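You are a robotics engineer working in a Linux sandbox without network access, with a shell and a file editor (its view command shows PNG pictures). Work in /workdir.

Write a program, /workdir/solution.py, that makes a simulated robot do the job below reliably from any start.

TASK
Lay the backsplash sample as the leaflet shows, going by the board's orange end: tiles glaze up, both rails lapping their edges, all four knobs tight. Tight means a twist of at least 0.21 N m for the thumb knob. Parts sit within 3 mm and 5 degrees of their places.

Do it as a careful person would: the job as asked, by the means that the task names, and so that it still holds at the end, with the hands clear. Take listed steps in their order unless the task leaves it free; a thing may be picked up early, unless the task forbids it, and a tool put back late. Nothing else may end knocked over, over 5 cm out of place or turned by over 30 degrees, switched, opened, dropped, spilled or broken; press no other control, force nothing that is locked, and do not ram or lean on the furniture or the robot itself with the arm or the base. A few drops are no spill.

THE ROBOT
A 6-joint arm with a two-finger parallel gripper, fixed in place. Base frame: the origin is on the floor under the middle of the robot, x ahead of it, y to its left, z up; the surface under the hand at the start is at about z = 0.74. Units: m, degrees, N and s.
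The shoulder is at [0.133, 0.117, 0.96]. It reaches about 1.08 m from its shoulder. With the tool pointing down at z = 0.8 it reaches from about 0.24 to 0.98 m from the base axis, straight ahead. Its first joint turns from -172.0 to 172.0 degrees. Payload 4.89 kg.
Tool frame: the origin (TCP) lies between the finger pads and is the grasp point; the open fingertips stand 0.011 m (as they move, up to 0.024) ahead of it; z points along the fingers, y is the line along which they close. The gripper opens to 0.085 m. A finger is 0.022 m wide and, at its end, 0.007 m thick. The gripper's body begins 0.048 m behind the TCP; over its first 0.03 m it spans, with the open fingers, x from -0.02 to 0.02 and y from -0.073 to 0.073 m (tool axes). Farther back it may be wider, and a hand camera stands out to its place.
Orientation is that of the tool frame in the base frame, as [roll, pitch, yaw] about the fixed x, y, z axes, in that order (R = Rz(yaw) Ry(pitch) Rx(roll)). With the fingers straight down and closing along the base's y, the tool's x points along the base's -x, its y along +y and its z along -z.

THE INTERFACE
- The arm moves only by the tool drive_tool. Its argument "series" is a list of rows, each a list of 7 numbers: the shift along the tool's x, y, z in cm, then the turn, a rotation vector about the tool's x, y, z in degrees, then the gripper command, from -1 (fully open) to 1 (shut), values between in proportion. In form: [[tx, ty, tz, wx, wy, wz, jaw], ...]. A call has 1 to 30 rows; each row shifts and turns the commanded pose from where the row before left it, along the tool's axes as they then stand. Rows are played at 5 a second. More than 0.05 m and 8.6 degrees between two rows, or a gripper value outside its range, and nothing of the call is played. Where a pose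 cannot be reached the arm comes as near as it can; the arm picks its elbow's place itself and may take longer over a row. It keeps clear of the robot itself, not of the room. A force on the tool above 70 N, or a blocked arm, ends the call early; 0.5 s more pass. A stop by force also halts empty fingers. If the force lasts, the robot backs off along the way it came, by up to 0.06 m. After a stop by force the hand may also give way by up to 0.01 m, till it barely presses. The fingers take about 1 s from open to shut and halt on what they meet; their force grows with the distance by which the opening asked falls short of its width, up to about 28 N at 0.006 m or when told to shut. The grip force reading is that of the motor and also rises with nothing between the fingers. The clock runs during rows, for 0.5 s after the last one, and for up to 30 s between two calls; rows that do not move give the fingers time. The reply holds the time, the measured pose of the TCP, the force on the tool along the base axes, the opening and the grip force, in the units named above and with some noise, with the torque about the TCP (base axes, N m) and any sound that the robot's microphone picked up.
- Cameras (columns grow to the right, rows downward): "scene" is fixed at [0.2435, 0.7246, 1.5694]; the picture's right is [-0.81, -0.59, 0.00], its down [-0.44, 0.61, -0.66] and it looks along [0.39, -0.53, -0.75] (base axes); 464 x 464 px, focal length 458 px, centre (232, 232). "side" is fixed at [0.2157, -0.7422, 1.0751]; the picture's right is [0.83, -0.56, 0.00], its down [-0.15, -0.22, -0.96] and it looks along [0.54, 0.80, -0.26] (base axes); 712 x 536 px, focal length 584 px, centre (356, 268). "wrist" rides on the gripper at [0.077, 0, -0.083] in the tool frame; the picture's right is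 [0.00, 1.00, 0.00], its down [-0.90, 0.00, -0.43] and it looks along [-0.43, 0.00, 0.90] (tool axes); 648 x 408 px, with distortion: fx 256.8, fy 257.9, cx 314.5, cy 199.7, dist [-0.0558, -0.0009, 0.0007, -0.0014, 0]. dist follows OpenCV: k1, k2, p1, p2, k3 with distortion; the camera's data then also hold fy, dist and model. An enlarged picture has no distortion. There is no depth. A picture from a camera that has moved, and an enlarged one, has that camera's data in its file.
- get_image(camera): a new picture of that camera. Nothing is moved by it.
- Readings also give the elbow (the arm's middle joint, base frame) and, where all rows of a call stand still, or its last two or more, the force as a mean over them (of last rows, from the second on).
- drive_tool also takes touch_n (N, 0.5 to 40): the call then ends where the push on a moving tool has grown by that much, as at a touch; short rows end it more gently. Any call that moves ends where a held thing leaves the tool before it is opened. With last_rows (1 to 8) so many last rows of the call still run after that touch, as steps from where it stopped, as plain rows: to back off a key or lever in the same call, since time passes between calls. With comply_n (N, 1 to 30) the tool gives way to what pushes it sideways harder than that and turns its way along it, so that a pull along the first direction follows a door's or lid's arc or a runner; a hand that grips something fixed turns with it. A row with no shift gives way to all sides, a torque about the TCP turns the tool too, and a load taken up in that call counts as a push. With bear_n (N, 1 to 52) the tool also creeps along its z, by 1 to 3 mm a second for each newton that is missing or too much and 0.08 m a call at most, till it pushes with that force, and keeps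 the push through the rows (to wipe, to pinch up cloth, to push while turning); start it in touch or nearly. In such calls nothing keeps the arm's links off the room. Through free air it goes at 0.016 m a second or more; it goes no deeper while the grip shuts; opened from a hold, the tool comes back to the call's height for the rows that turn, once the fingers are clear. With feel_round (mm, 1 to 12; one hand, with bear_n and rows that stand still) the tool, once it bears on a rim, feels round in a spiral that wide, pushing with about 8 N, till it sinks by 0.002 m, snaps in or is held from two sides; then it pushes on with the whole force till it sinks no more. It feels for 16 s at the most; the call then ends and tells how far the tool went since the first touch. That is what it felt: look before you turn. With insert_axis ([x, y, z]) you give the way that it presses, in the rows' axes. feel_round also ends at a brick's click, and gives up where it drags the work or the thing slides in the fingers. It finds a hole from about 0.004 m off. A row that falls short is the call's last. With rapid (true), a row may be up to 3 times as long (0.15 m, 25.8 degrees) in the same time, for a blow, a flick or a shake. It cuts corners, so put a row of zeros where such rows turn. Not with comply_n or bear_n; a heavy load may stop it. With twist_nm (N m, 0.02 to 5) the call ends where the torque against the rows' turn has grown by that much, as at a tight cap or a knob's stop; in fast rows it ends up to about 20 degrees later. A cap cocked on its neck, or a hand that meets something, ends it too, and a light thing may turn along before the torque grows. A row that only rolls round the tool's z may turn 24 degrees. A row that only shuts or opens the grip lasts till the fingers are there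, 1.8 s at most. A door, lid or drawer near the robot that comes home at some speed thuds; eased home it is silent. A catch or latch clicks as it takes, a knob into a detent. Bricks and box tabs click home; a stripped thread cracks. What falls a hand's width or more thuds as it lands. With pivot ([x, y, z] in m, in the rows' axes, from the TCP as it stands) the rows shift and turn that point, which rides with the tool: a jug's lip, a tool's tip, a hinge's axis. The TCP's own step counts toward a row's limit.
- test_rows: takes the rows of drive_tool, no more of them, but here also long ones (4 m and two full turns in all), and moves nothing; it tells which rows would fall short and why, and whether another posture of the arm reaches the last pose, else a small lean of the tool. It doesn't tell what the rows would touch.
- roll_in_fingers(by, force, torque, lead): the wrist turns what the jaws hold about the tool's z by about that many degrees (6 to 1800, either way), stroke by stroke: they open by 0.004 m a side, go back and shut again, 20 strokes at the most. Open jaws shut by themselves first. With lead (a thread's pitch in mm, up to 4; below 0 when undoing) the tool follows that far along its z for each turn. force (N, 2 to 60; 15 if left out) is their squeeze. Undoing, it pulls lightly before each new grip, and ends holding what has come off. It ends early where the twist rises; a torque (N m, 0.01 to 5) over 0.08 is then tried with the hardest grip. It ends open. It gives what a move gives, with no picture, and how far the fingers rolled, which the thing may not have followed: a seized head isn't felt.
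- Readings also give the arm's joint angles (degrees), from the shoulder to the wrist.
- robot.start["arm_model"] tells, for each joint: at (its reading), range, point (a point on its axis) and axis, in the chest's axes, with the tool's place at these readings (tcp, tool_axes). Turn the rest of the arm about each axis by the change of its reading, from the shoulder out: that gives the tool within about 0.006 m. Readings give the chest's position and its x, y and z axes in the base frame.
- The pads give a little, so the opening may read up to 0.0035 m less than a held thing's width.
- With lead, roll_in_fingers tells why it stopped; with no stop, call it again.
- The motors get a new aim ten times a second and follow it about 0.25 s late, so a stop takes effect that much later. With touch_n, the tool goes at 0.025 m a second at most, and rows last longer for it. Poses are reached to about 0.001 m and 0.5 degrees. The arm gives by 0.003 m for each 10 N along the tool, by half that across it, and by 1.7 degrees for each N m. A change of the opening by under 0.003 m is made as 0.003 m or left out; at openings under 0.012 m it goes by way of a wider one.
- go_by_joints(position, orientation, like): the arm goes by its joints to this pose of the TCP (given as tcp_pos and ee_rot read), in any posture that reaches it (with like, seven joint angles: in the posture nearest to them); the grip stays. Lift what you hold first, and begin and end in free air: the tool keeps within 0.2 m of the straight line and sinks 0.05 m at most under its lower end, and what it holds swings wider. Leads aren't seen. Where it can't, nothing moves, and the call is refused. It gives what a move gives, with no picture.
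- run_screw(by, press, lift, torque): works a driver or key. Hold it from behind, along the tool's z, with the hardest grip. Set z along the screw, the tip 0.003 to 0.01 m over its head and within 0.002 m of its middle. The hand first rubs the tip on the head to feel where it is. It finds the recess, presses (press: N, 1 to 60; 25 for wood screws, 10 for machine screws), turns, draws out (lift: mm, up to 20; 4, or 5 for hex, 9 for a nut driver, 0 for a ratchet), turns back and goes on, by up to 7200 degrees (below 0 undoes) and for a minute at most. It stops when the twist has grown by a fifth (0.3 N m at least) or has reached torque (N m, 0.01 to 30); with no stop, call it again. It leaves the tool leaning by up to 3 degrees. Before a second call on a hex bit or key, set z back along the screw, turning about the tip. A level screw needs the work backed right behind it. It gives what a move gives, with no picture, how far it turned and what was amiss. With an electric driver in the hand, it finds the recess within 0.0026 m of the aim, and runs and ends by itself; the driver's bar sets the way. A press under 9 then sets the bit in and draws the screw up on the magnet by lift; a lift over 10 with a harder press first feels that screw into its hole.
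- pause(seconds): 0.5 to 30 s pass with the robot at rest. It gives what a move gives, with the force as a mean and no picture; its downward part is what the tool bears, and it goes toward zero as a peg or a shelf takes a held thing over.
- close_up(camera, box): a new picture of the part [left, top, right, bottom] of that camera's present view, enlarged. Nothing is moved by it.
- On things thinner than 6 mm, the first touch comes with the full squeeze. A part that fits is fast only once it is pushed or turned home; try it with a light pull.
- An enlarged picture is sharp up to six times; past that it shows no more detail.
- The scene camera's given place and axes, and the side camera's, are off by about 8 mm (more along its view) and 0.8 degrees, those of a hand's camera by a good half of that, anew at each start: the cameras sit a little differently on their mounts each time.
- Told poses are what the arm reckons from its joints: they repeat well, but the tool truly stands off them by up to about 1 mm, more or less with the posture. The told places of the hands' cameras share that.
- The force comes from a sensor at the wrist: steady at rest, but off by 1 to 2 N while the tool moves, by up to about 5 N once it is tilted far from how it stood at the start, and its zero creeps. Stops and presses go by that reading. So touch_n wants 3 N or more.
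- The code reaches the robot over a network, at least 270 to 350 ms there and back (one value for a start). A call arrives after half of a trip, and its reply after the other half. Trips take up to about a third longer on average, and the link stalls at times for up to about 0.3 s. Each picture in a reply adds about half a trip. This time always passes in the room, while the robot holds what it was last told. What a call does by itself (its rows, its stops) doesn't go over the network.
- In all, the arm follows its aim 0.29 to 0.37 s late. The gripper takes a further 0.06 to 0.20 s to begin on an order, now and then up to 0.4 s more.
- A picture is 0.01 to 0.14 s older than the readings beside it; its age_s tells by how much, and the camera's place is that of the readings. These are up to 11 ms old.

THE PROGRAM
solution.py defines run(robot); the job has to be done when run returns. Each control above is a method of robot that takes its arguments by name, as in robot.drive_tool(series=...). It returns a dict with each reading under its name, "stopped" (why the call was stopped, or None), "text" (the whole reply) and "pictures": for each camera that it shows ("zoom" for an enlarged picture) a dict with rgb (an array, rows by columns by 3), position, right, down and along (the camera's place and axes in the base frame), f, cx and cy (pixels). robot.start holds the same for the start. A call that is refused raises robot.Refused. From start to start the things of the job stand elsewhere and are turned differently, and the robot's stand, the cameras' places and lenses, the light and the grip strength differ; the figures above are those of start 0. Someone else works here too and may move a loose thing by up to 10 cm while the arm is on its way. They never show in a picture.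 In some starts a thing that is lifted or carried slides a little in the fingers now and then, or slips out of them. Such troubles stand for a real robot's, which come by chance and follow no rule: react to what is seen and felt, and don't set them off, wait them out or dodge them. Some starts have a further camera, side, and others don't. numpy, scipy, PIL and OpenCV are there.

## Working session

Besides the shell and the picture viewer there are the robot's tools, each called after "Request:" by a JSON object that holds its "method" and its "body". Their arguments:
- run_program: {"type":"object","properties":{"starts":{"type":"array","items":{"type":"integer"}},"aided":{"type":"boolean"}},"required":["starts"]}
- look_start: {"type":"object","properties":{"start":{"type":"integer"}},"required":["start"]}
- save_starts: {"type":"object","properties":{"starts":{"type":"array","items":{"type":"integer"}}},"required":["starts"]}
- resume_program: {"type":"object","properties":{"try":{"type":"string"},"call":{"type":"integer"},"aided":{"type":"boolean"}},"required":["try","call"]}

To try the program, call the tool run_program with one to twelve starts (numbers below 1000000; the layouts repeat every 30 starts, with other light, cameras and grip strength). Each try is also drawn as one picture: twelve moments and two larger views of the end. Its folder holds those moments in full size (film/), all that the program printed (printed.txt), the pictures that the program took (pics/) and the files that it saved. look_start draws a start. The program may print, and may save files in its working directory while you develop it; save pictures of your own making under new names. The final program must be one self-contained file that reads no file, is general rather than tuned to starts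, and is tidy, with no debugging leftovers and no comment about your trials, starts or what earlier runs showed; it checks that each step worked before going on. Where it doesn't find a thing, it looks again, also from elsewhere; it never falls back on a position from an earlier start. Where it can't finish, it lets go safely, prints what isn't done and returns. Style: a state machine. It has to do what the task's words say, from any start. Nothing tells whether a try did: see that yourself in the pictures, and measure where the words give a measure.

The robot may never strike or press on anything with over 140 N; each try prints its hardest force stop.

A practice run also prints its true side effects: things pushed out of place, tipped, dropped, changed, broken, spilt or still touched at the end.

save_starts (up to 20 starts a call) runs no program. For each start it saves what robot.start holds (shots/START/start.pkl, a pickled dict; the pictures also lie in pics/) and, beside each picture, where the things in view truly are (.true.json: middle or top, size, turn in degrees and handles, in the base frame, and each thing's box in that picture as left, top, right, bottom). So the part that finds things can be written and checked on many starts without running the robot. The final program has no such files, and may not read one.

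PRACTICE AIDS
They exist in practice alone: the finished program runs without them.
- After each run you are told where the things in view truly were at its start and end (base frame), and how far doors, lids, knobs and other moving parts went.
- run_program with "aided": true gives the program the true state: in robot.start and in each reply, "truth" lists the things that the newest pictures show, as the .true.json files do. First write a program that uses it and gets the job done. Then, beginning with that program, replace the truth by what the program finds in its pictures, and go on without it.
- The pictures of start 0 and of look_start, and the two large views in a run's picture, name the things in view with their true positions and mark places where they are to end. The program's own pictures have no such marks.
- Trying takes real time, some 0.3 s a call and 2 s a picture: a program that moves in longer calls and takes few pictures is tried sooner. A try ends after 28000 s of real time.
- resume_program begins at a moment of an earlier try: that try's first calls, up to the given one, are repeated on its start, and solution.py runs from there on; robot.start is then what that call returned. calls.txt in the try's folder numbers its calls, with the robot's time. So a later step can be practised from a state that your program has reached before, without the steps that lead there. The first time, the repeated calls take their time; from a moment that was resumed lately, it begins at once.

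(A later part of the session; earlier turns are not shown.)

Request:
{"method": "run_program", "body": {"starts": [152,154,158,161,165,167,171,177]}}

```text
start 152: the program ran to its end; ended at 4070 s after 1501 calls; force stops 0; side effects: none; picture: runs/023_start152/film.png
truly, at the start (base frame, m): tile sample board middle [0.816, 0.045, 0.764], turned -88.0 degrees; black liner tile middle [0.636, 0.051, 0.746], turned -24.0 degrees; blue square tile middle [1.007, 0.42, 0.746], turned -38.0 degrees; green long tile middle [0.66, 0.37, 0.746], turned -78.0 degrees; green long tile middle [0.618, 0.548, 0.746], turned 101.0 degrees; white long tile middle [0.798, 0.368, 0.746], turned 2.0 degrees; white long tile middle [0.81, 0.558, 0.746], turned -92.0 degrees; blue square tile middle [0.941, -0.283, 0.746], turned 50.0 degrees; white long tile middle [0.632, -0.271, 0.746], turned -10.0 degrees; white long tile middle [0.658, -0.401, 0.746], turned 107.0 degrees; green long tile middle [0.76, -0.295, 0.746], turned -1.0 degrees; green long tile middle [0.794, -0.436, 0.746], turned 35.0 degrees; edge rail middle [0.771, 0.276, 0.748], turned 180.0 degrees; edge rail middle [0.74, -0.196, 0.748], turned 1.0 degrees; thumb knob middle [0.646, 0.218, 0.748], turned -93.0 degrees; thumb knob middle [0.588, 0.199, 0.748], turned -7.0 degrees
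truly, at the end (base frame, m): tile sample board middle [0.815, 0.045, 0.764], turned -88.0 degrees; black liner tile middle [0.815, 0.035, 0.766], turned -87.0 degrees; blue square tile middle [0.818, -0.059, 0.766], turned -88.0 degrees; green long tile middle [0.844, -0.003, 0.766], turned -177.0 degrees; green long tile middle [0.866, 0.158, 0.766], turned -88.0 degrees; white long tile middle [0.876, -0.084, 0.766], turned 92.0 degrees; white long tile middle [0.763, -0.032, 0.766], turned 92.0 degrees; blue square tile middle [0.812, 0.128, 0.766], turned 92.0 degrees; white long tile middle [0.841, 0.074, 0.766], turned 2.0 degrees; white long tile middle [0.782, 0.182, 0.766], turned -178.0 degrees; green long tile middle [0.793, -0.114, 0.766], turned -178.0 degrees; green long tile middle [0.758, 0.098, 0.766], turned 92.0 degrees; edge rail middle [0.723, 0.031, 0.768], turned -88.0 degrees; edge rail middle [0.908, 0.037, 0.768], turned 92.0 degrees; thumb knob middle [0.908, 0.168, 0.785], turned -78.0 degrees; thumb knob middle [0.723, -0.099, 0.785], turned -124.0 degrees
align: DEVDROP liner at [0.747, 0.042, 0.823]
align: DEVDROP blue at [0.846, -0.001, 0.821]
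align: DEVDROP blue at [0.833, 0.319, 0.82]
align: DEVDROP green at [0.841, 0.018, 0.82]
align: the green part has slid in the fingers
align: DEVDROP white at [0.795, 0.31, 0.82]
align: DEVDROP rail at [0.701, -0.197, 0.827]
align: DEVDROP rail at [0.727, 0.046, 0.827]
align: DEVDROP knob at [0.706, 0.169, 0.827]
align: DEVDROP knob at [0.641, 0.083, 0.833]
align: DEVDROP knob at [0.879, 0.146, 0.832]
align: DEVDROP knob at [0.896, 0.036, 0.832]
thread: the knob doesn't go onto its stud
The sample is laid.

start 154: the program ran to its end; ended at 4778 s after 1790 calls; force stops 0; side effects: none; picture: runs/023_start154/film.png
truly, at the start (base frame, m): tile sample board middle [0.818, 0.062, 0.764], turned -94.0 degrees; black liner tile middle [0.656, 0.081, 0.746], turned -4.0 degrees; blue square tile middle [0.939, 0.473, 0.746], turned 38.0 degrees; green long tile middle [0.637, 0.368, 0.746], turned -13.0 degrees; green long tile middle [0.621, 0.488, 0.746], turned -31.0 degrees; white long tile middle [0.828, 0.377, 0.746], turned 20.0 degrees; white long tile middle [0.818, 0.508, 0.746], turned 90.0 degrees; blue square tile middle [0.96, -0.318, 0.746], turned 1.0 degrees; white long tile middle [0.635, -0.296, 0.746], turned 1.0 degrees; white long tile middle [0.671, -0.41, 0.746], turned -63.0 degrees; green long tile middle [0.822, -0.288, 0.746], turned 10.0 degrees; green long tile middle [0.81, -0.401, 0.746], turned -56.0 degrees; edge rail middle [0.74, 0.298, 0.748], turned 179.0 degrees; edge rail middle [0.734, -0.205, 0.748], turned -3.0 degrees; thumb knob middle [0.644, 0.196, 0.748], turned -121.0 degrees; thumb knob middle [0.54, 0.09, 0.748], turned -150.0 degrees
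truly, at the end (base frame, m): tile sample board middle [0.817, 0.062, 0.764], turned -94.0 degrees; black liner tile middle [0.816, 0.053, 0.766], turned -94.0 degrees; blue square tile middle [0.809, -0.041, 0.766], turned 86.0 degrees; green long tile middle [0.778, -0.094, 0.766], turned -4.0 degrees; green long tile middle [0.84, 0.012, 0.766], turned -3.0 degrees; white long tile middle [0.756, -0.01, 0.766], turned 86.0 degrees; white long tile middle [0.863, -0.071, 0.766], turned -94.0 degrees; blue square tile middle [0.821, 0.145, 0.766], turned 86.0 degrees; white long tile middle [0.845, 0.089, 0.766], turned -4.0 degrees; white long tile middle [0.798, 0.202, 0.766], turned -4.0 degrees; green long tile middle [0.765, 0.121, 0.766], turned 86.0 degrees; green long tile middle [0.879, 0.169, 0.766], turned -93.0 degrees; edge rail middle [0.724, 0.057, 0.768], turned -94.0 degrees; edge rail middle [0.908, 0.045, 0.768], turned 86.0 degrees; thumb knob middle [0.904, -0.084, 0.785], turned 135.0 degrees; thumb knob middle [0.71, -0.071, 0.785], turned -171.0 degrees
align: DEVDROP liner at [0.725, 0.069, 0.824]
align: DEVDROP blue at [0.831, 0.084, 0.822]
align: DEVDROP green at [0.817, -0.411, 0.814]
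align: DEVDROP green at [0.716, 0.232, 0.821]
align: DEVDROP rail at [0.721, -0.177, 0.827]
align: DEVDROP rail at [0.668, 0.166, 0.827]
align: DEVDROP knob at [0.716, 0.154, 0.827]
align: DEVDROP knob at [0.687, -0.013, 0.832]
align: DEVDROP knob at [0.679, 0.009, 0.814]
align: DEVDROP knob at [0.829, -0.002, 0.833]
check: the green part doesn't show in its seat
check: the green part doesn't show in its seat
check: the green part doesn't show in its seat
check: the blue part doesn't go into its seat
shove: no way shows to get at the blue part
shove: no way shows to get at the blue part
shove: no way shows to get at the blue part
shove: no way shows to get at the blue part
shove: no way shows to get at the blue part
shove: no way shows to get at the blue part
shove: no way shows to get at the blue part
shove: no way shows to get at the blue part
shove: no way shows to get at the blue part
shove: no way shows to get at the blue part
shove: no way shows to get at the blue part
shove: no way shows to get at the blue part
shove: no way shows to get at the blue part
Not done: 1 blue

start 158: the program ran to its end; ended at 3961 s after 1479 calls; force stops 0; side effects: none; picture: runs/023_start158/film.png
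truly, at the start (base frame, m): tile sample board middle [0.723, 0.192, 0.764], turned -90.0 degrees; black liner tile middle [0.548, 0.259, 0.746], turned 2.0 degrees; blue square tile middle [0.917, 0.608, 0.746], turned 51.0 degrees; green long tile middle [0.523, 0.55, 0.746], turned 11.0 degrees; green long tile middle [0.512, 0.679, 0.746], turned -120.0 degrees; white long tile middle [0.685, 0.517, 0.746], turned -12.0 degrees; white long tile middle [0.696, 0.635, 0.746], turned 106.0 degrees; blue square tile middle [0.916, -0.076, 0.746], turned 13.0 degrees; white long tile middle [0.552, -0.127, 0.746], turned 4.0 degrees; white long tile middle [0.518, -0.23, 0.746], turned 59.0 degrees; green long tile middle [0.726, -0.141, 0.746], turned 3.0 degrees; green long tile middle [0.78, -0.256, 0.746], turned 15.0 degrees; edge rail middle [0.655, 0.444, 0.748], turned 180.0 degrees; edge rail middle [0.646, -0.047, 0.748], turned 1.0 degrees; thumb knob middle [0.541, 0.383, 0.748], turned -68.0 degrees; thumb knob middle [0.505, 0.231, 0.748], turned 179.0 degrees
truly, at the end (base frame, m): tile sample board middle [0.722, 0.192, 0.764], turned -89.0 degrees; black liner tile middle [0.723, 0.182, 0.766], turned -89.0 degrees; blue square tile middle [0.723, 0.089, 0.766], turned 0.0 degrees; green long tile middle [0.75, 0.143, 0.766], turned 1.0 degrees; green long tile middle [0.695, 0.034, 0.766], turned -179.0 degrees; white long tile middle [0.749, 0.22, 0.766], turned 1.0 degrees; white long tile middle [0.693, 0.329, 0.766], turned 1.0 degrees; blue square tile middle [0.721, 0.275, 0.766], turned 1.0 degrees; white long tile middle [0.668, 0.115, 0.766], turned 90.0 degrees; white long tile middle [0.778, 0.061, 0.766], turned -89.0 degrees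; green long tile middle [0.776, 0.303, 0.766], turned -90.0 degrees; green long tile middle [0.667, 0.246, 0.766], turned 90.0 degrees; edge rail middle [0.63, 0.18, 0.768], turned -90.0 degrees; edge rail middle [0.814, 0.182, 0.768], turned 90.0 degrees; thumb knob middle [0.821, 0.053, 0.785], turned 113.0 degrees; thumb knob middle [0.818, 0.313, 0.785], turned -174.0 degrees
align: DEVDROP liner at [0.689, 0.197, 0.824]
align: DEVDROP green at [0.623, 0.528, 0.82]
align: DEVDROP green at [0.675, 0.21, 0.82]
inspect: the green part isn't where it was seen
align: DEVDROP white at [0.571, -0.095, 0.821]
align: DEVDROP white at [0.739, 0.028, 0.82]
align: DEVDROP rail at [0.65, -0.009, 0.826]
align: DEVDROP rail at [0.622, 0.316, 0.827]
align: DEVDROP knob at [0.528, 0.131, 0.826]
align: DEVDROP knob at [0.606, 0.081, 0.832]
align: DEVDROP knob at [0.599, 0.368, 0.832]
make_plan: no knob part shows
align: DEVDROP knob at [0.63, 0.19, 0.833]
The sample is laid.

start 161: the program ran to its end; ended at 4544 s after 1749 calls; force stops 0; side effects: none; picture: runs/023_start161/film.png
truly, at the start (base frame, m): tile sample board middle [0.723, 0.098, 0.764], turned -90.0 degrees; black liner tile middle [0.476, 0.101, 0.746], turned -2.0 degrees; blue square tile middle [0.92, 0.451, 0.746], turned 118.0 degrees; green long tile middle [0.558, 0.412, 0.746], turned 172.0 degrees; green long tile middle [0.545, 0.562, 0.746], turned 1.0 degrees; white long tile middle [0.669, 0.434, 0.746], turned 93.0 degrees; white long tile middle [0.684, 0.573, 0.746], turned 26.0 degrees; blue square tile middle [0.854, -0.194, 0.746], turned -9.0 degrees; white long tile middle [0.595, -0.249, 0.746], turned 0.0 degrees; white long tile middle [0.569, -0.367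, 0.746], turned 8.0 degrees; green long tile middle [0.742, -0.253, 0.746], turned 171.0 degrees; green long tile middle [0.785, -0.386, 0.746], turned 35.0 degrees; edge rail middle [0.658, 0.344, 0.748], turned -180.0 degrees; edge rail middle [0.629, -0.146, 0.748], turned -4.0 degrees; thumb knob middle [0.562, 0.158, 0.748], turned -104.0 degrees; thumb knob middle [0.536, 0.287, 0.748], turned 106.0 degrees
truly, at the end (base frame, m): tile sample board middle [0.722, 0.097, 0.764], turned -90.0 degrees; black liner tile middle [0.723, 0.088, 0.766], turned -90.0 degrees; blue square tile middle [0.722, -0.006, 0.766], turned 90.0 degrees; green long tile middle [0.778, 0.208, 0.766], turned 90.0 degrees; green long tile middle [0.667, 0.153, 0.766], turned 90.0 degrees; white long tile middle [0.776, -0.034, 0.766], turned 90.0 degrees; white long tile middle [0.749, 0.125, 0.766], turned -1.0 degrees; blue square tile middle [0.722, 0.18, 0.766], turned 0.0 degrees; white long tile middle [0.695, 0.236, 0.766], turned -1.0 degrees; white long tile middle [0.667, 0.022, 0.766], turned 90.0 degrees; green long tile middle [0.749, 0.049, 0.766], turned 0.0 degrees; green long tile middle [0.693, -0.06, 0.766], turned 0.0 degrees; edge rail middle [0.63, 0.087, 0.768], turned -91.0 degrees; edge rail middle [0.814, 0.087, 0.768], turned 90.0 degrees; thumb knob middle [0.625, 0.218, 0.785], turned -121.0 degrees; thumb knob middle [0.624, -0.042, 0.785], turned -124.0 degrees
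align: DEVDROP liner at [0.722, 0.088, 0.824]
check: the liner part doesn't go into its seat
pick: the blue part isn't in the fingers as it should be
align: DEVDROP blue at [0.813, -0.007, 0.821]
align: DEVDROP blue at [0.827, 0.331, 0.821]
drag: the blue part isn't felt in its place
align: the blue part has slid in the fingers
align: the blue part has slid in the fingers
align: the green part has slid in the fingers
align: DEVDROP green at [0.637, 0.255, 0.821]
align: DEVDROP white at [0.595, -0.249, 0.814]
align: the white part has slid in the fingers
align: DEVDROP white at [0.649, -0.247, 0.822]
align: DEVDROP rail at [0.702, -0.047, 0.827]
align: DEVDROP rail at [0.628, 0.085, 0.827]
align: DEVDROP knob at [0.536, 0.287, 0.827]
align: DEVDROP knob at [0.614, -0.007, 0.833]
pick: the knob part isn't in the fingers as it should be
survey: stopped in row 3: the held thing left the tool; the commanded pose is now the measured one
align: DEVDROP knob at [0.641, 0.036, 0.833]
align: DEVDROP knob at [0.535, 0.053, 0.815]
The sample is laid.

start 165: the program ran to its end; ended at 4534 s after 1727 calls; force stops 0; side effects: none; picture: runs/023_start165/film.png
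truly, at the start (base frame, m): tile sample board middle [0.759, 0.157, 0.764], turned -97.0 degrees; black liner tile middle [0.59, 0.164, 0.746], turned 3.0 degrees; blue square tile middle [0.886, 0.5, 0.746], turned -92.0 degrees; green long tile middle [0.591, 0.486, 0.746], turned -16.0 degrees; green long tile middle [0.613, 0.639, 0.746], turned 169.0 degrees; white long tile middle [0.732, 0.468, 0.746], turned 9.0 degrees; white long tile middle [0.744, 0.58, 0.746], turned 160.0 degrees; blue square tile middle [0.942, -0.146, 0.746], turned -43.0 degrees; white long tile middle [0.586, -0.204, 0.746], turned 9.0 degrees; white long tile middle [0.567, -0.378, 0.746], turned -85.0 degrees; green long tile middle [0.735, -0.175, 0.746], turned -6.0 degrees; green long tile middle [0.726, -0.334, 0.746], turned 115.0 degrees; edge rail middle [0.705, 0.395, 0.748], turned -180.0 degrees; edge rail middle [0.692, -0.094, 0.748], turned 4.0 degrees; thumb knob middle [0.515, 0.324, 0.748], turned 100.0 degrees; thumb knob middle [0.54, 0.182, 0.748], turned 159.0 degrees
truly, at the end (base frame, m): tile sample board middle [0.758, 0.157, 0.764], turned -97.0 degrees; black liner tile middle [0.756, 0.146, 0.766], turned -96.0 degrees; blue square tile middle [0.746, 0.055, 0.766], turned -97.0 degrees; green long tile middle [0.711, 0.003, 0.766], turned -7.0 degrees; green long tile middle [0.779, 0.105, 0.766], turned 173.0 degrees; white long tile middle [0.788, 0.181, 0.766], turned -7.0 degrees; white long tile middle [0.694, 0.088, 0.766], turned -96.0 degrees; blue square tile middle [0.768, 0.239, 0.766], turned -7.0 degrees; white long tile middle [0.747, 0.298, 0.766], turned -7.0 degrees; white long tile middle [0.797, 0.02, 0.766], turned 83.0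 degrees; green long tile middle [0.826, 0.26, 0.766], turned -97.0 degrees; green long tile middle [0.711, 0.218, 0.766], turned -97.0 degrees; edge rail middle [0.848, 0.136, 0.768], turned 83.0 degrees; edge rail middle [0.665, 0.158, 0.768], turned -97.0 degrees; thumb knob middle [0.838, 0.006, 0.785], turned -30.0 degrees; thumb knob middle [0.869, 0.264, 0.785], turned 156.0 degrees
align: DEVDROP liner at [0.752, 0.148, 0.824]
align: DEVDROP blue at [0.938, -0.135, 0.822]
align: DEVDROP blue at [0.807, 0.393, 0.82]
align: DEVDROP green at [0.592, 0.486, 0.814]
align: the green part has slid in the fingers
align: DEVDROP rail at [0.845, 0.096, 0.826]
park: stopped in row 9: the held thing left the tool; the commanded pose is now the measured one
align: stopped in row 7: the held thing left the tool; the commanded pose is now the measured one
align: DEVDROP rail at [0.897, 0.019, 0.907]
align: DEVDROP knob at [0.677, 0.287, 0.826]
align: DEVDROP knob at [0.534, -0.035, 0.833]
align: DEVDROP knob at [0.515, 0.324, 0.833]
thread: the knob doesn't go onto its stud
align: DEVDROP knob at [0.549, 0.283, 0.832]
align: stopped in row 19: the held thing left the tool; the commanded pose is now the measured one
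make_plan: no knob part shows
make_plan: no knob part shows
make_plan: no knob part shows
make_plan: no knob part shows
inspect: a place is out of the hand camera's reach
make_plan: no knob part shows
The sample is laid.

start 167: the program ran to its end; ended at 3585 s after 1417 calls; force stops 0; side effects: none; picture: runs/023_start167/film.png
truly, at the start (base frame, m): tile sample board middle [0.698, 0.21, 0.764], turned -93.0 degrees; black liner tile middle [0.513, 0.153, 0.746], turned 9.0 degrees; blue square tile middle [0.909, 0.516, 0.746], turned 105.0 degrees; green long tile middle [0.53, 0.559, 0.746], turned -90.0 degrees; green long tile middle [0.585, 0.694, 0.746], turned 172.0 degrees; white long tile middle [0.703, 0.527, 0.746], turned -6.0 degrees; white long tile middle [0.808, 0.661, 0.746], turned -121.0 degrees; blue square tile middle [0.796, -0.136, 0.746], turned 100.0 degrees; white long tile middle [0.554, -0.137, 0.746], turned -178.0 degrees; white long tile middle [0.511, -0.289, 0.746], turned 28.0 degrees; green long tile middle [0.693, -0.113, 0.746], turned -3.0 degrees; green long tile middle [0.751, -0.312, 0.746], turned 55.0 degrees; edge rail middle [0.645, 0.453, 0.748], turned 180.0 degrees; edge rail middle [0.655, -0.044, 0.748], turned 0.0 degrees; thumb knob middle [0.52, 0.389, 0.748], turned 142.0 degrees; thumb knob middle [0.487, 0.273, 0.748], turned 66.0 degrees
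truly, at the end (base frame, m): tile sample board middle [0.697, 0.21, 0.764], turned -93.0 degrees; black liner tile middle [0.697, 0.2, 0.766], turned -93.0 degrees; blue square tile middle [0.692, 0.106, 0.766], turned 87.0 degrees; green long tile middle [0.645, 0.268, 0.766], turned -92.0 degrees; green long tile middle [0.722, 0.16, 0.766], turned 177.0 degrees; white long tile middle [0.676, 0.348, 0.766], turned -3.0 degrees; white long tile middle [0.639, 0.138, 0.766], turned -93.0 degrees; blue square tile middle [0.701, 0.293, 0.766], turned 87.0 degrees; white long tile middle [0.726, 0.236, 0.766], turned 177.0 degrees; white long tile middle [0.746, 0.077, 0.766], turned 87.0 degrees; green long tile middle [0.758, 0.318, 0.766], turned -93.0 degrees; green long tile middle [0.661, 0.053, 0.766], turned -3.0 degrees; edge rail middle [0.605, 0.203, 0.768], turned -93.0 degrees; edge rail middle [0.789, 0.195, 0.768], turned 87.0 degrees; thumb knob middle [0.593, 0.075, 0.785], turned -104.0 degrees; thumb knob middle [0.8, 0.325, 0.785], turned 7.0 degrees
align: DEVDROP liner at [0.612, 0.178, 0.823]
make_plan: no liner part shows
align: DEVDROP blue at [0.742, 0.114, 0.82]
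align: DEVDROP blue at [0.702, 0.143, 0.82]
align: DEVDROP green at [0.688, -0.049, 0.821]
align: DEVDROP rail at [0.694, 0.047, 0.827]
align: DEVDROP rail at [0.604, 0.273, 0.826]
align: DEVDROP knob at [0.497, 0.279, 0.826]
align: DEVDROP knob at [0.575, 0.159, 0.832]
align: the knob part has slid in the fingers
align: DEVDROP knob at [0.528, 0.078, 0.832]
align: DEVDROP knob at [0.776, 0.069, 0.832]
thread: the knob doesn't go onto its stud
The sample is laid.

start 171: the program ran to its end; ended at 4061 s after 1477 calls; force stops 0; side effects: none; picture: runs/023_start171/film.png
truly, at the start (base frame, m): tile sample board middle [0.742, 0.11, 0.764], turned -91.0 degrees; black liner tile middle [0.578, 0.077, 0.746], turned -170.0 degrees; blue square tile middle [0.934, 0.477, 0.746], turned -27.0 degrees; green long tile middle [0.583, 0.433, 0.746], turned 17.0 degrees; green long tile middle [0.591, 0.576, 0.746], turned -65.0 degrees; white long tile middle [0.808, 0.432, 0.746], turned -89.0 degrees; white long tile middle [0.787, 0.643, 0.746], turned -21.0 degrees; blue square tile middle [0.982, -0.229, 0.746], turned -77.0 degrees; white long tile middle [0.59, -0.225, 0.746], turned -3.0 degrees; white long tile middle [0.657, -0.343, 0.746], turned 108.0 degrees; green long tile middle [0.735, -0.225, 0.746], turned 0.0 degrees; green long tile middle [0.854, -0.34, 0.746], turned 170.0 degrees; edge rail middle [0.715, 0.339, 0.748], turned -180.0 degrees; edge rail middle [0.718, -0.159, 0.748], turned -1.0 degrees; thumb knob middle [0.588, 0.272, 0.748], turned -84.0 degrees; thumb knob middle [0.58, 0.201, 0.748], turned -92.0 degrees
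truly, at the end (base frame, m): tile sample board middle [0.741, 0.11, 0.764], turned -91.0 degrees; black liner tile middle [0.742, 0.1, 0.766], turned 89.0 degrees; blue square tile middle [0.741, 0.007, 0.766], turned -91.0 degrees; green long tile middle [0.768, 0.061, 0.766], turned 0.0 degrees; green long tile middle [0.712, -0.048, 0.766], turned 179.0 degrees; white long tile middle [0.715, 0.248, 0.766], turned 180.0 degrees; white long tile middle [0.685, 0.034, 0.766], turned 89.0 degrees; blue square tile middle [0.742, 0.193, 0.766], turned -91.0 degrees; white long tile middle [0.795, -0.021, 0.766], turned -91.0 degrees; white long tile middle [0.769, 0.137, 0.766], turned 179.0 degrees; green long tile middle [0.687, 0.166, 0.766], turned 89.0 degrees; green long tile middle [0.798, 0.219, 0.766], turned 89.0 degrees; edge rail middle [0.65, 0.101, 0.768], turned -90.0 degrees; edge rail middle [0.833, 0.099, 0.768], turned 90.0 degrees; thumb knob middle [0.645, 0.231, 0.785], turned -101.0 degrees; thumb knob middle [0.84, 0.229, 0.785], turned 81.0 degrees
align: DEVDROP liner at [0.659, 0.088, 0.824]
align: DEVDROP blue at [0.768, 0.137, 0.82]
pick: the white part is no longer in its place
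align: DEVDROP white at [0.743, 0.084, 0.821]
align: DEVDROP white at [0.718, 0.02, 0.82]
align: DEVDROP rail at [0.755, -0.05, 0.827]
align: DEVDROP rail at [0.67, 0.26, 0.827]
align: DEVDROP knob at [0.587, 0.272, 0.826]
align: DEVDROP knob at [0.546, -0.035, 0.832]
align: DEVDROP knob at [0.591, 0.202, 0.833]
align: DEVDROP knob at [0.643, -0.066, 0.833]
make_plan: no knob part shows
The sample is laid.

start 177: the program ran to its end; ended at 4243 s after 1594 calls; force stops 0; side effects: none; picture: runs/023_start177/film.png
truly, at the start (base frame, m): tile sample board middle [0.765, -0.006, 0.764], turned -95.0 degrees; black liner tile middle [0.561, 0.034, 0.746], turned -153.0 degrees; blue square tile middle [0.903, 0.399, 0.746], turned -138.0 degrees; green long tile middle [0.58, 0.35, 0.746], turned 169.0 degrees; green long tile middle [0.596, 0.486, 0.746], turned 86.0 degrees; white long tile middle [0.765, 0.331, 0.746], turned -11.0 degrees; white long tile middle [0.727, 0.51, 0.746], turned 28.0 degrees; blue square tile middle [0.989, -0.3, 0.746], turned 23.0 degrees; white long tile middle [0.578, -0.348, 0.746], turned 21.0 degrees; white long tile middle [0.659, -0.491, 0.746], turned 74.0 degrees; green long tile middle [0.709, -0.325, 0.746], turned 6.0 degrees; green long tile middle [0.811, -0.471, 0.746], turned -92.0 degrees; edge rail middle [0.778, 0.252, 0.748], turned 179.0 degrees; edge rail middle [0.73, -0.246, 0.748], turned -2.0 degrees; thumb knob middle [0.529, 0.193, 0.748], turned 48.0 degrees; thumb knob middle [0.599, 0.179, 0.748], turned -82.0 degrees
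truly, at the end (base frame, m): tile sample board middle [0.764, -0.006, 0.764], turned -95.0 degrees; black liner tile middle [0.762, -0.016, 0.766], turned 85.0 degrees; blue square tile middle [0.77, 0.077, 0.766], turned 175.0 degrees; green long tile middle [0.787, -0.056, 0.766], turned 175.0 degrees; green long tile middle [0.714, 0.053, 0.766], turned 84.0 degrees; white long tile middle [0.806, -0.142, 0.766], turned -95.0 degrees; white long tile middle [0.702, -0.076, 0.766], turned 85.0 degrees; blue square tile middle [0.754, -0.108, 0.766], turned -5.0 degrees; white long tile middle [0.793, 0.019, 0.766], turned -5.0 degrees; white long tile middle [0.748, 0.133, 0.766], turned 174.0 degrees; green long tile middle [0.829, 0.099, 0.766], turned -94.0 degrees; green long tile middle [0.721, -0.161, 0.766], turned -4.0 degrees; edge rail middle [0.671, -0.009, 0.768], turned -95.0 degrees; edge rail middle [0.854, -0.025, 0.768], turned 85.0 degrees; thumb knob middle [0.872, 0.105, 0.785], turned -110.0 degrees; thumb knob middle [0.678, 0.122, 0.785], turned -95.0 degrees
align: DEVDROP liner at [0.662, 0.009, 0.823]
align: DEVDROP blue at [0.895, -0.315, 0.814]
align: DEVDROP green at [0.706, 0.105, 0.82]
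align: DEVDROP white at [0.763, 0.253, 0.821]
align: DEVDROP white at [0.788, 0.054, 0.821]
align: DEVDROP white at [0.725, 0.083, 0.821]
align: DEVDROP rail at [0.778, -0.147, 0.827]
align: DEVDROP rail at [0.709, 0.125, 0.827]
make_plan: no rail part shows
make_plan: no rail part shows
make_plan: no rail part shows
align: DEVDROP knob at [0.632, -0.004, 0.827]
align: DEVDROP knob at [0.581, -0.087, 0.826]
align: DEVDROP knob at [0.655, 0.16, 0.832]
align: DEVDROP knob at [0.702, -0.096, 0.832]
The sample is laid.
```

```bash
cd /workdir; n=$(grep -n "TROUBLE check the green" runs/023_start154/log.txt | head -1 | cut -d: -f1); sed -n "$((n-34)),$((n+75))p" runs/023_start154/log.txt | grep -v "choose\|find_board\|measure_board\|cpu\|recover\|survey" | cut -c1-175
```

```text
 3477.4 check_knob 16 knob call 1271
 3487.2     feel -0.0 xy [0.3, 0.2] F [-0.3, 0.5, 2.2] T [-0.01, -0.08, 0.01]
 3490.5     fit knob v [319] sup 0.98 d [0.18, 0.7, -0.0] [0.0, 0.0, -0.0] at [0.9045, -0.0837, 0.7944] -93.8
 3498.2     settle [0.07, -0.18, 0.44] max 0.20
 3498.2 turn_knob 16 knob call 1281
 3498.2     STOP the twist at the wrist rose to the torque asked for [-1.0, 1.1, 0.6] [0.9043, -0.0838, 0.808]
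 3525.9     roll 211.0 [0.9043, -0.0838, 0.808] [179.8, -0.6, -164.3] the twist at the wrist rose to the torque asked for
 3527.2 check_knob 16 knob call 1283
 3538.2     feel -0.6 xy [0.3, -0.5] F [-1.2, 0.7, 2.0] T [-0.06, -0.19, 0.02]
 3541.8     fit knob v [320] sup 0.95 d [0.39, 0.77, -0.0] [0.0, 0.0, -0.0] at [0.9046, -0.0839, 0.7938] -93.8
 3541.8 review 16 knob call 1290
 3551.9     fit board v [321, 322] sup 0.99 d [0.26, 0.1, 0.0] [-0.0, 0.0, -0.07] at [0.8152, 0.0524, 0.7604] -93.9
 3551.9     fit blue v [321, 322] sup 1.00 d [-0.32, 1.84, 0.0] [-0.0, 0.0, -0.37] at [0.8234, 0.1454, 0.7734] -94.2
 3551.9     fit blue v [321, 322] sup 1.00 d [0.83, 1.82, 0.0] [-0.0, 0.0, -0.01] at [0.8107, -0.0413, 0.7734] -93.9
 3551.9     fit green v [321, 322] sup 1.00 d [-0.32, 1.72, 0.0] [-0.0, 0.0, 0.66] at [0.88, 0.1691, 0.7734] -93.2
 3551.9     fit green v [321, 322] sup 0.00 d [0.0, 0.0, 0.0] [0.0, 0.0, 0.0] at [0.7648, 0.1215, 0.7734] -93.9
 3551.9     fit green v [321, 322] sup 1.00 d [1.3, 0.86, 0.0] [0.0, -0.0, 0.75] at [0.8415, 0.0134, 0.7734] -3.1
 3551.9     fit green v [321, 322] sup 1.00 d [-0.0, 0.07, 0.0] [-0.0, 0.0, 0.05] at [0.7778, -0.0933, 0.7734] -3.8
 3551.9     fit white v [321, 322] sup 1.00 d [0.66, 1.43, -0.0] [0.0, -0.0, -0.07] at [0.846, 0.0899, 0.7734] -3.9
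 3551.9     fit white v [321, 322] sup 1.00 d [-0.0, 1.35, 0.0] [0.0, -0.0, 0.26] at [0.7979, 0.2033, 0.7734] -3.6
 3551.9     fit white v [321, 322] sup 1.00 d [-0.79, 1.95, 0.0] [-0.0, 0.0, -0.06] at [0.864, -0.0709, 0.7734] -93.9
 3551.9     fit white v [321, 322] sup 1.00 d [-0.11, 0.0, -0.0] [0.0, 0.0, -0.52] at [0.756, -0.0091, 0.7734] -94.4
 3551.9     fit rail v [321, 322] sup 1.00 d [-0.51, -1.52, -0.0] [-0.0, 0.0, -0.08] at [0.9085, 0.0456, 0.7774] 86.1
 3551.9     fit liner v [321, 322] sup 0.00 d [0.0, 0.0, 0.0] [0.0, 0.0, 0.0] at [0.8152, 0.0524, 0.7734] -3.9
 3551.9     fit rail v [321, 322] sup 1.00 d [0.71, 0.89, -0.0] [0.0, -0.0, -0.21] at [0.7243, 0.0578, 0.7774] -94.1
 3551.9     fit knob v [321, 322] sup 1.00 d [-0.41, 0.76, 0.0] [0.0, 0.0, -0.0] at [0.7275, 0.189, 0.7944] -93.9
 3551.9     fit knob v [321, 322] sup 1.00 d [-0.08, 0.86, -0.0] [0.0, 0.0, -0.0] at [0.7101, -0.0707, 0.7944] -93.9
 3551.9     fit knob v [321, 322] sup 1.00 d [-0.48, 0.84, -0.0] [-0.0, -0.0, 0.0] at [0.9221, 0.176, 0.7944] -93.9
 3551.9     fit knob v [321, 322] sup 1.00 d [-0.25, 0.77, -0.0] [-0.0, 0.0, -0.0] at [0.9046, -0.0837, 0.7944] -93.9
 3551.9 check 4 green call 1295
 3555.3     fit green v [323] sup 0.00 d [0.0, 0.0, 0.0] [0.0, 0.0, 0.0] at [0.7648, 0.1215, 0.7734] -93.9
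 3555.3     fit best green v [323] sup 0.00 d [0.0, 0.0, 0.0] [0.0, 0.0, 0.0] at [0.7648, 0.1215, 0.7734] -93.9
 3555.3 TROUBLE check the green part doesn't show in its seat w 0.0852
 3600.1     fit board v [332, 333] sup 0.88 d [-0.11, 0.61, 0.0] [0.0, 0.0, 0.02] at [0.8159, 0.0525, 0.7604] -93.8
 3600.1     fit board v [332, 333] sup 0.71 d [-0.0, 0.15, 0.0] [-0.0, 0.0, 0.0] at [0.816, 0.0525, 0.7604] -93.8
 3600.1 map_parts 4 green call 1318
 3600.1     loose [('green', [0.768, 0.12, 0.776], 86)] leaflet [1.036, -0.028, 0.74] 5 z 0.7404
 3600.1 check 4 green call 1318
 3606.5     fit green v [334] sup 0.00 d [0.0, 0.0, 0.0] [0.0, 0.0, 0.0] at [0.7655, 0.1215, 0.7734] -93.8
 3606.5     fit best green v [334] sup 0.00 d [0.0, 0.0, 0.0] [0.0, 0.0, 0.0] at [0.7655, 0.1215, 0.7734] -93.8
 3606.5 TROUBLE check the green part doesn't show in its seat w 0.0852
 3650.1     fit board v [343, 344] sup 0.69 d [-5.65, 0.0, 0.0] [0.0, 0.0, 0.25] at [0.81, 0.0532, 0.7604] -93.8
 3650.1     fit board v [343, 344] sup 0.73 d [0.25, 0.0, 0.0] [0.0, 0.0, -0.05] at [0.81, 0.0529, 0.7604] -93.8
 3650.1 map_parts 4 green call 1341
 3650.1     loose [('green', [0.76, 0.12, 0.801], 83)] leaflet [1.036, -0.028, 0.74] 5 z 0.7404
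 3650.1 make_plan 4 green call 1341
 3650.1 inspect 4 green call 1341
 3666.2     search green v [345, 346, 347] sup 0.72 from [0.76, 0.12, 0.801] 83 to [0.76, 0.1229, 0.7826] 85.5 up [-0.04, -0.06, 1.0] low 25.9
 3666.2 check 4 green call 1347
 3672.8     fit green v [348] sup 0.00 d [0.0, 0.0, 0.0] [0.0, 0.0, 0.0] at [0.7594, 0.1219, 0.7734] -93.8
 3672.8     fit best green v [348] sup 0.00 d [0.0, 0.0, 0.0] [0.0, 0.0, 0.0] at [0.7594, 0.1219, 0.7734] -93.8
 3672.8 TROUBLE check the green part doesn't show in its seat w 0.0848
 3715.7     fit board v [357, 358] sup 0.73 d [-2.8, -11.89, 0.0] [0.0, 0.0, -0.6] at [0.8135, 0.0527, 0.7604] -93.6
 3715.7     fit board v [357, 358] sup 0.65 d [0.18, -0.0, 0.0] [0.0, 0.0, -0.15] at [0.8134, 0.0526, 0.7604] -93.7
 3715.7 map_parts 4 green call 1370
 3715.7     loose [('green', [0.768, 0.12, 0.776], 86)] leaflet [1.036, -0.028, 0.74] 5 z 0.7404
 3715.7 check 4 green call 1370
 3723.3     fit green v [359] sup 0.96 d [0.01, -0.0, 0.0] [-0.0, -0.0, 0.09] at [0.7628, 0.1215, 0.7734] -93.7
 3735.7     feel -0.1 xy [-0.1, -0.5] F [-1.4, 0.3, 1.9] T [0.01, -0.18, 0.02]
 3735.7 review 4 green call 1376
 3746.5     fit board v [360, 361] sup 0.94 d [-0.14, -0.0, 0.0] [0.0, 0.0, -0.07] at [0.8135, 0.0527, 0.7604] -93.8
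 3746.5     fit blue v [360, 361] sup 1.00 d [-0.17, 3.65, 0.0] [-0.0, 0.0, -0.08] at [0.8233, 0.1454, 0.7734] -93.9
 3746.5     fit blue v [360, 361] sup 0.93 d [0.17, 3.53, 0.0] [-0.0, 0.0, 0.58] at [0.8108, -0.0405, 0.7734] -93.2
 3746.5     fit green v [360, 361] sup 1.00 d [0.26, 3.49, 0.0] [-0.0, 0.0, 0.77] at [0.8798, 0.1688, 0.7734] -93.0
 3746.5     fit green v [360, 361] sup 1.00 d [2.97, 0.96, 0.0] [0.0, 0.0, 0.73] at [0.8414, 0.0137, 0.7734] -3.1
 3746.5     fit green v [360, 361] sup 0.98 d [-0.0, 0.19, 0.0] [-0.0, 0.0, -0.07] at [0.7762, -0.093, 0.7734] -3.9
 3746.5     fit white v [360, 361] sup 0.93 d [2.48, 0.98, 0.0] [0.0, 0.0, 0.1] at [0.846, 0.0896, 0.7734] -3.7
 3746.5     fit white v [360, 361] sup 1.00 d [0.0, 0.79, 0.0] [0.0, -0.0, 0.23] at [0.7959, 0.203, 0.7734] -3.6
 3746.5     fit white v [360, 361] sup 1.00 d [-0.81, 3.73, 0.0] [-0.0, 0.0, -0.08] at [0.8641, -0.0706, 0.7734] -93.9
 3746.5     fit white v [360, 361] sup 0.92 d [-0.32, -0.0, -0.0] [0.0, 0.0, -0.23] at [0.7542, -0.0087, 0.7734] -94.0
 3746.5     fit rail v [360, 361] sup 1.00 d [-0.92, -3.27, -0.0] [-0.0, 0.0, -0.03] at [0.9085, 0.0454, 0.7774] 86.2
 3746.5     fit liner v [360, 361] sup 0.00 d [0.0, 0.0, 0.0] [0.0, 0.0, 0.0] at [0.8135, 0.0527, 0.7734] -3.8
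 3746.5     fit rail v [360, 361] sup 0.71 d [0.45, 2.69, -0.0] [0.0, -0.0, -0.19] at [0.7243, 0.0582, 0.7774] -94.0
 3746.5     fit knob v [360, 361] sup 1.00 d [0.27, 2.46, -0.0] [0.0, 0.0, 0.0] at [0.7273, 0.1885, 0.7944] -93.8
 3746.5     fit knob v [360, 361] sup 1.00 d [-0.34, 2.62, -0.0] [0.0, 0.0, -0.0] at [0.7102, -0.0704, 0.7944] -93.8
 3746.5     fit knob v [360, 361] sup 1.00 d [0.0, 2.57, -0.0] [-0.0, -0.0, -0.0] at [0.922, 0.1757, 0.7944] -93.8
 3746.5     fit knob v [360, 361] sup 1.00 d [-0.17, 2.73, -0.0] [-0.0, 0.0, 0.0] at [0.9048, -0.0835, 0.7944] -93.8
 3746.5     fit green v [360, 361] sup 1.00 d [-0.24, 0.0, 0.0] [-0.0, 0.0, -0.14] at [0.763, 0.122, 0.7734] -94.0
 3746.5 check 1 blue call 1382
 3750.2     fit blue v [362] sup 1.00 d [0.09, 4.35, 0.0] [-0.0, -0.0, -0.19] at [0.824, 0.1451, 0.7734] -94.0
 3762.4     feel -0.2 xy [0.1, -0.0] F [-0.8, 0.9, 3.0] T [-0.06, -0.14, 0.05]
 3762.4     tip pose [0.819, 0.146, 0.797] yaw 86 lean [-0.0, 0.0] shift [-6.3, 0.6, -0.0]
 3769.6     feel -0.1 xy [0.1, -0.2] F [-1.2, 1.1, 1.7] T [-0.08, -0.18, 0.03]
 3773.5 check 1 blue call 1393
 3779.7     fit blue v [363] sup 1.00 d [-0.08, 3.8, 0.0] [-0.0, -0.0, -0.05] at [0.8234, 0.1453, 0.7734] -93.9
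 3791.7     feel -0.4 xy [0.2, -0.3] F [-1.4, 1.6, 3.0] T [-0.18, -0.09, 0.04]
 3791.7     tip pose [0.818, 0.146, 0.797] yaw 86 lean [-0.0, 0.0] shift [-5.8, 0.3, -0.0]
```

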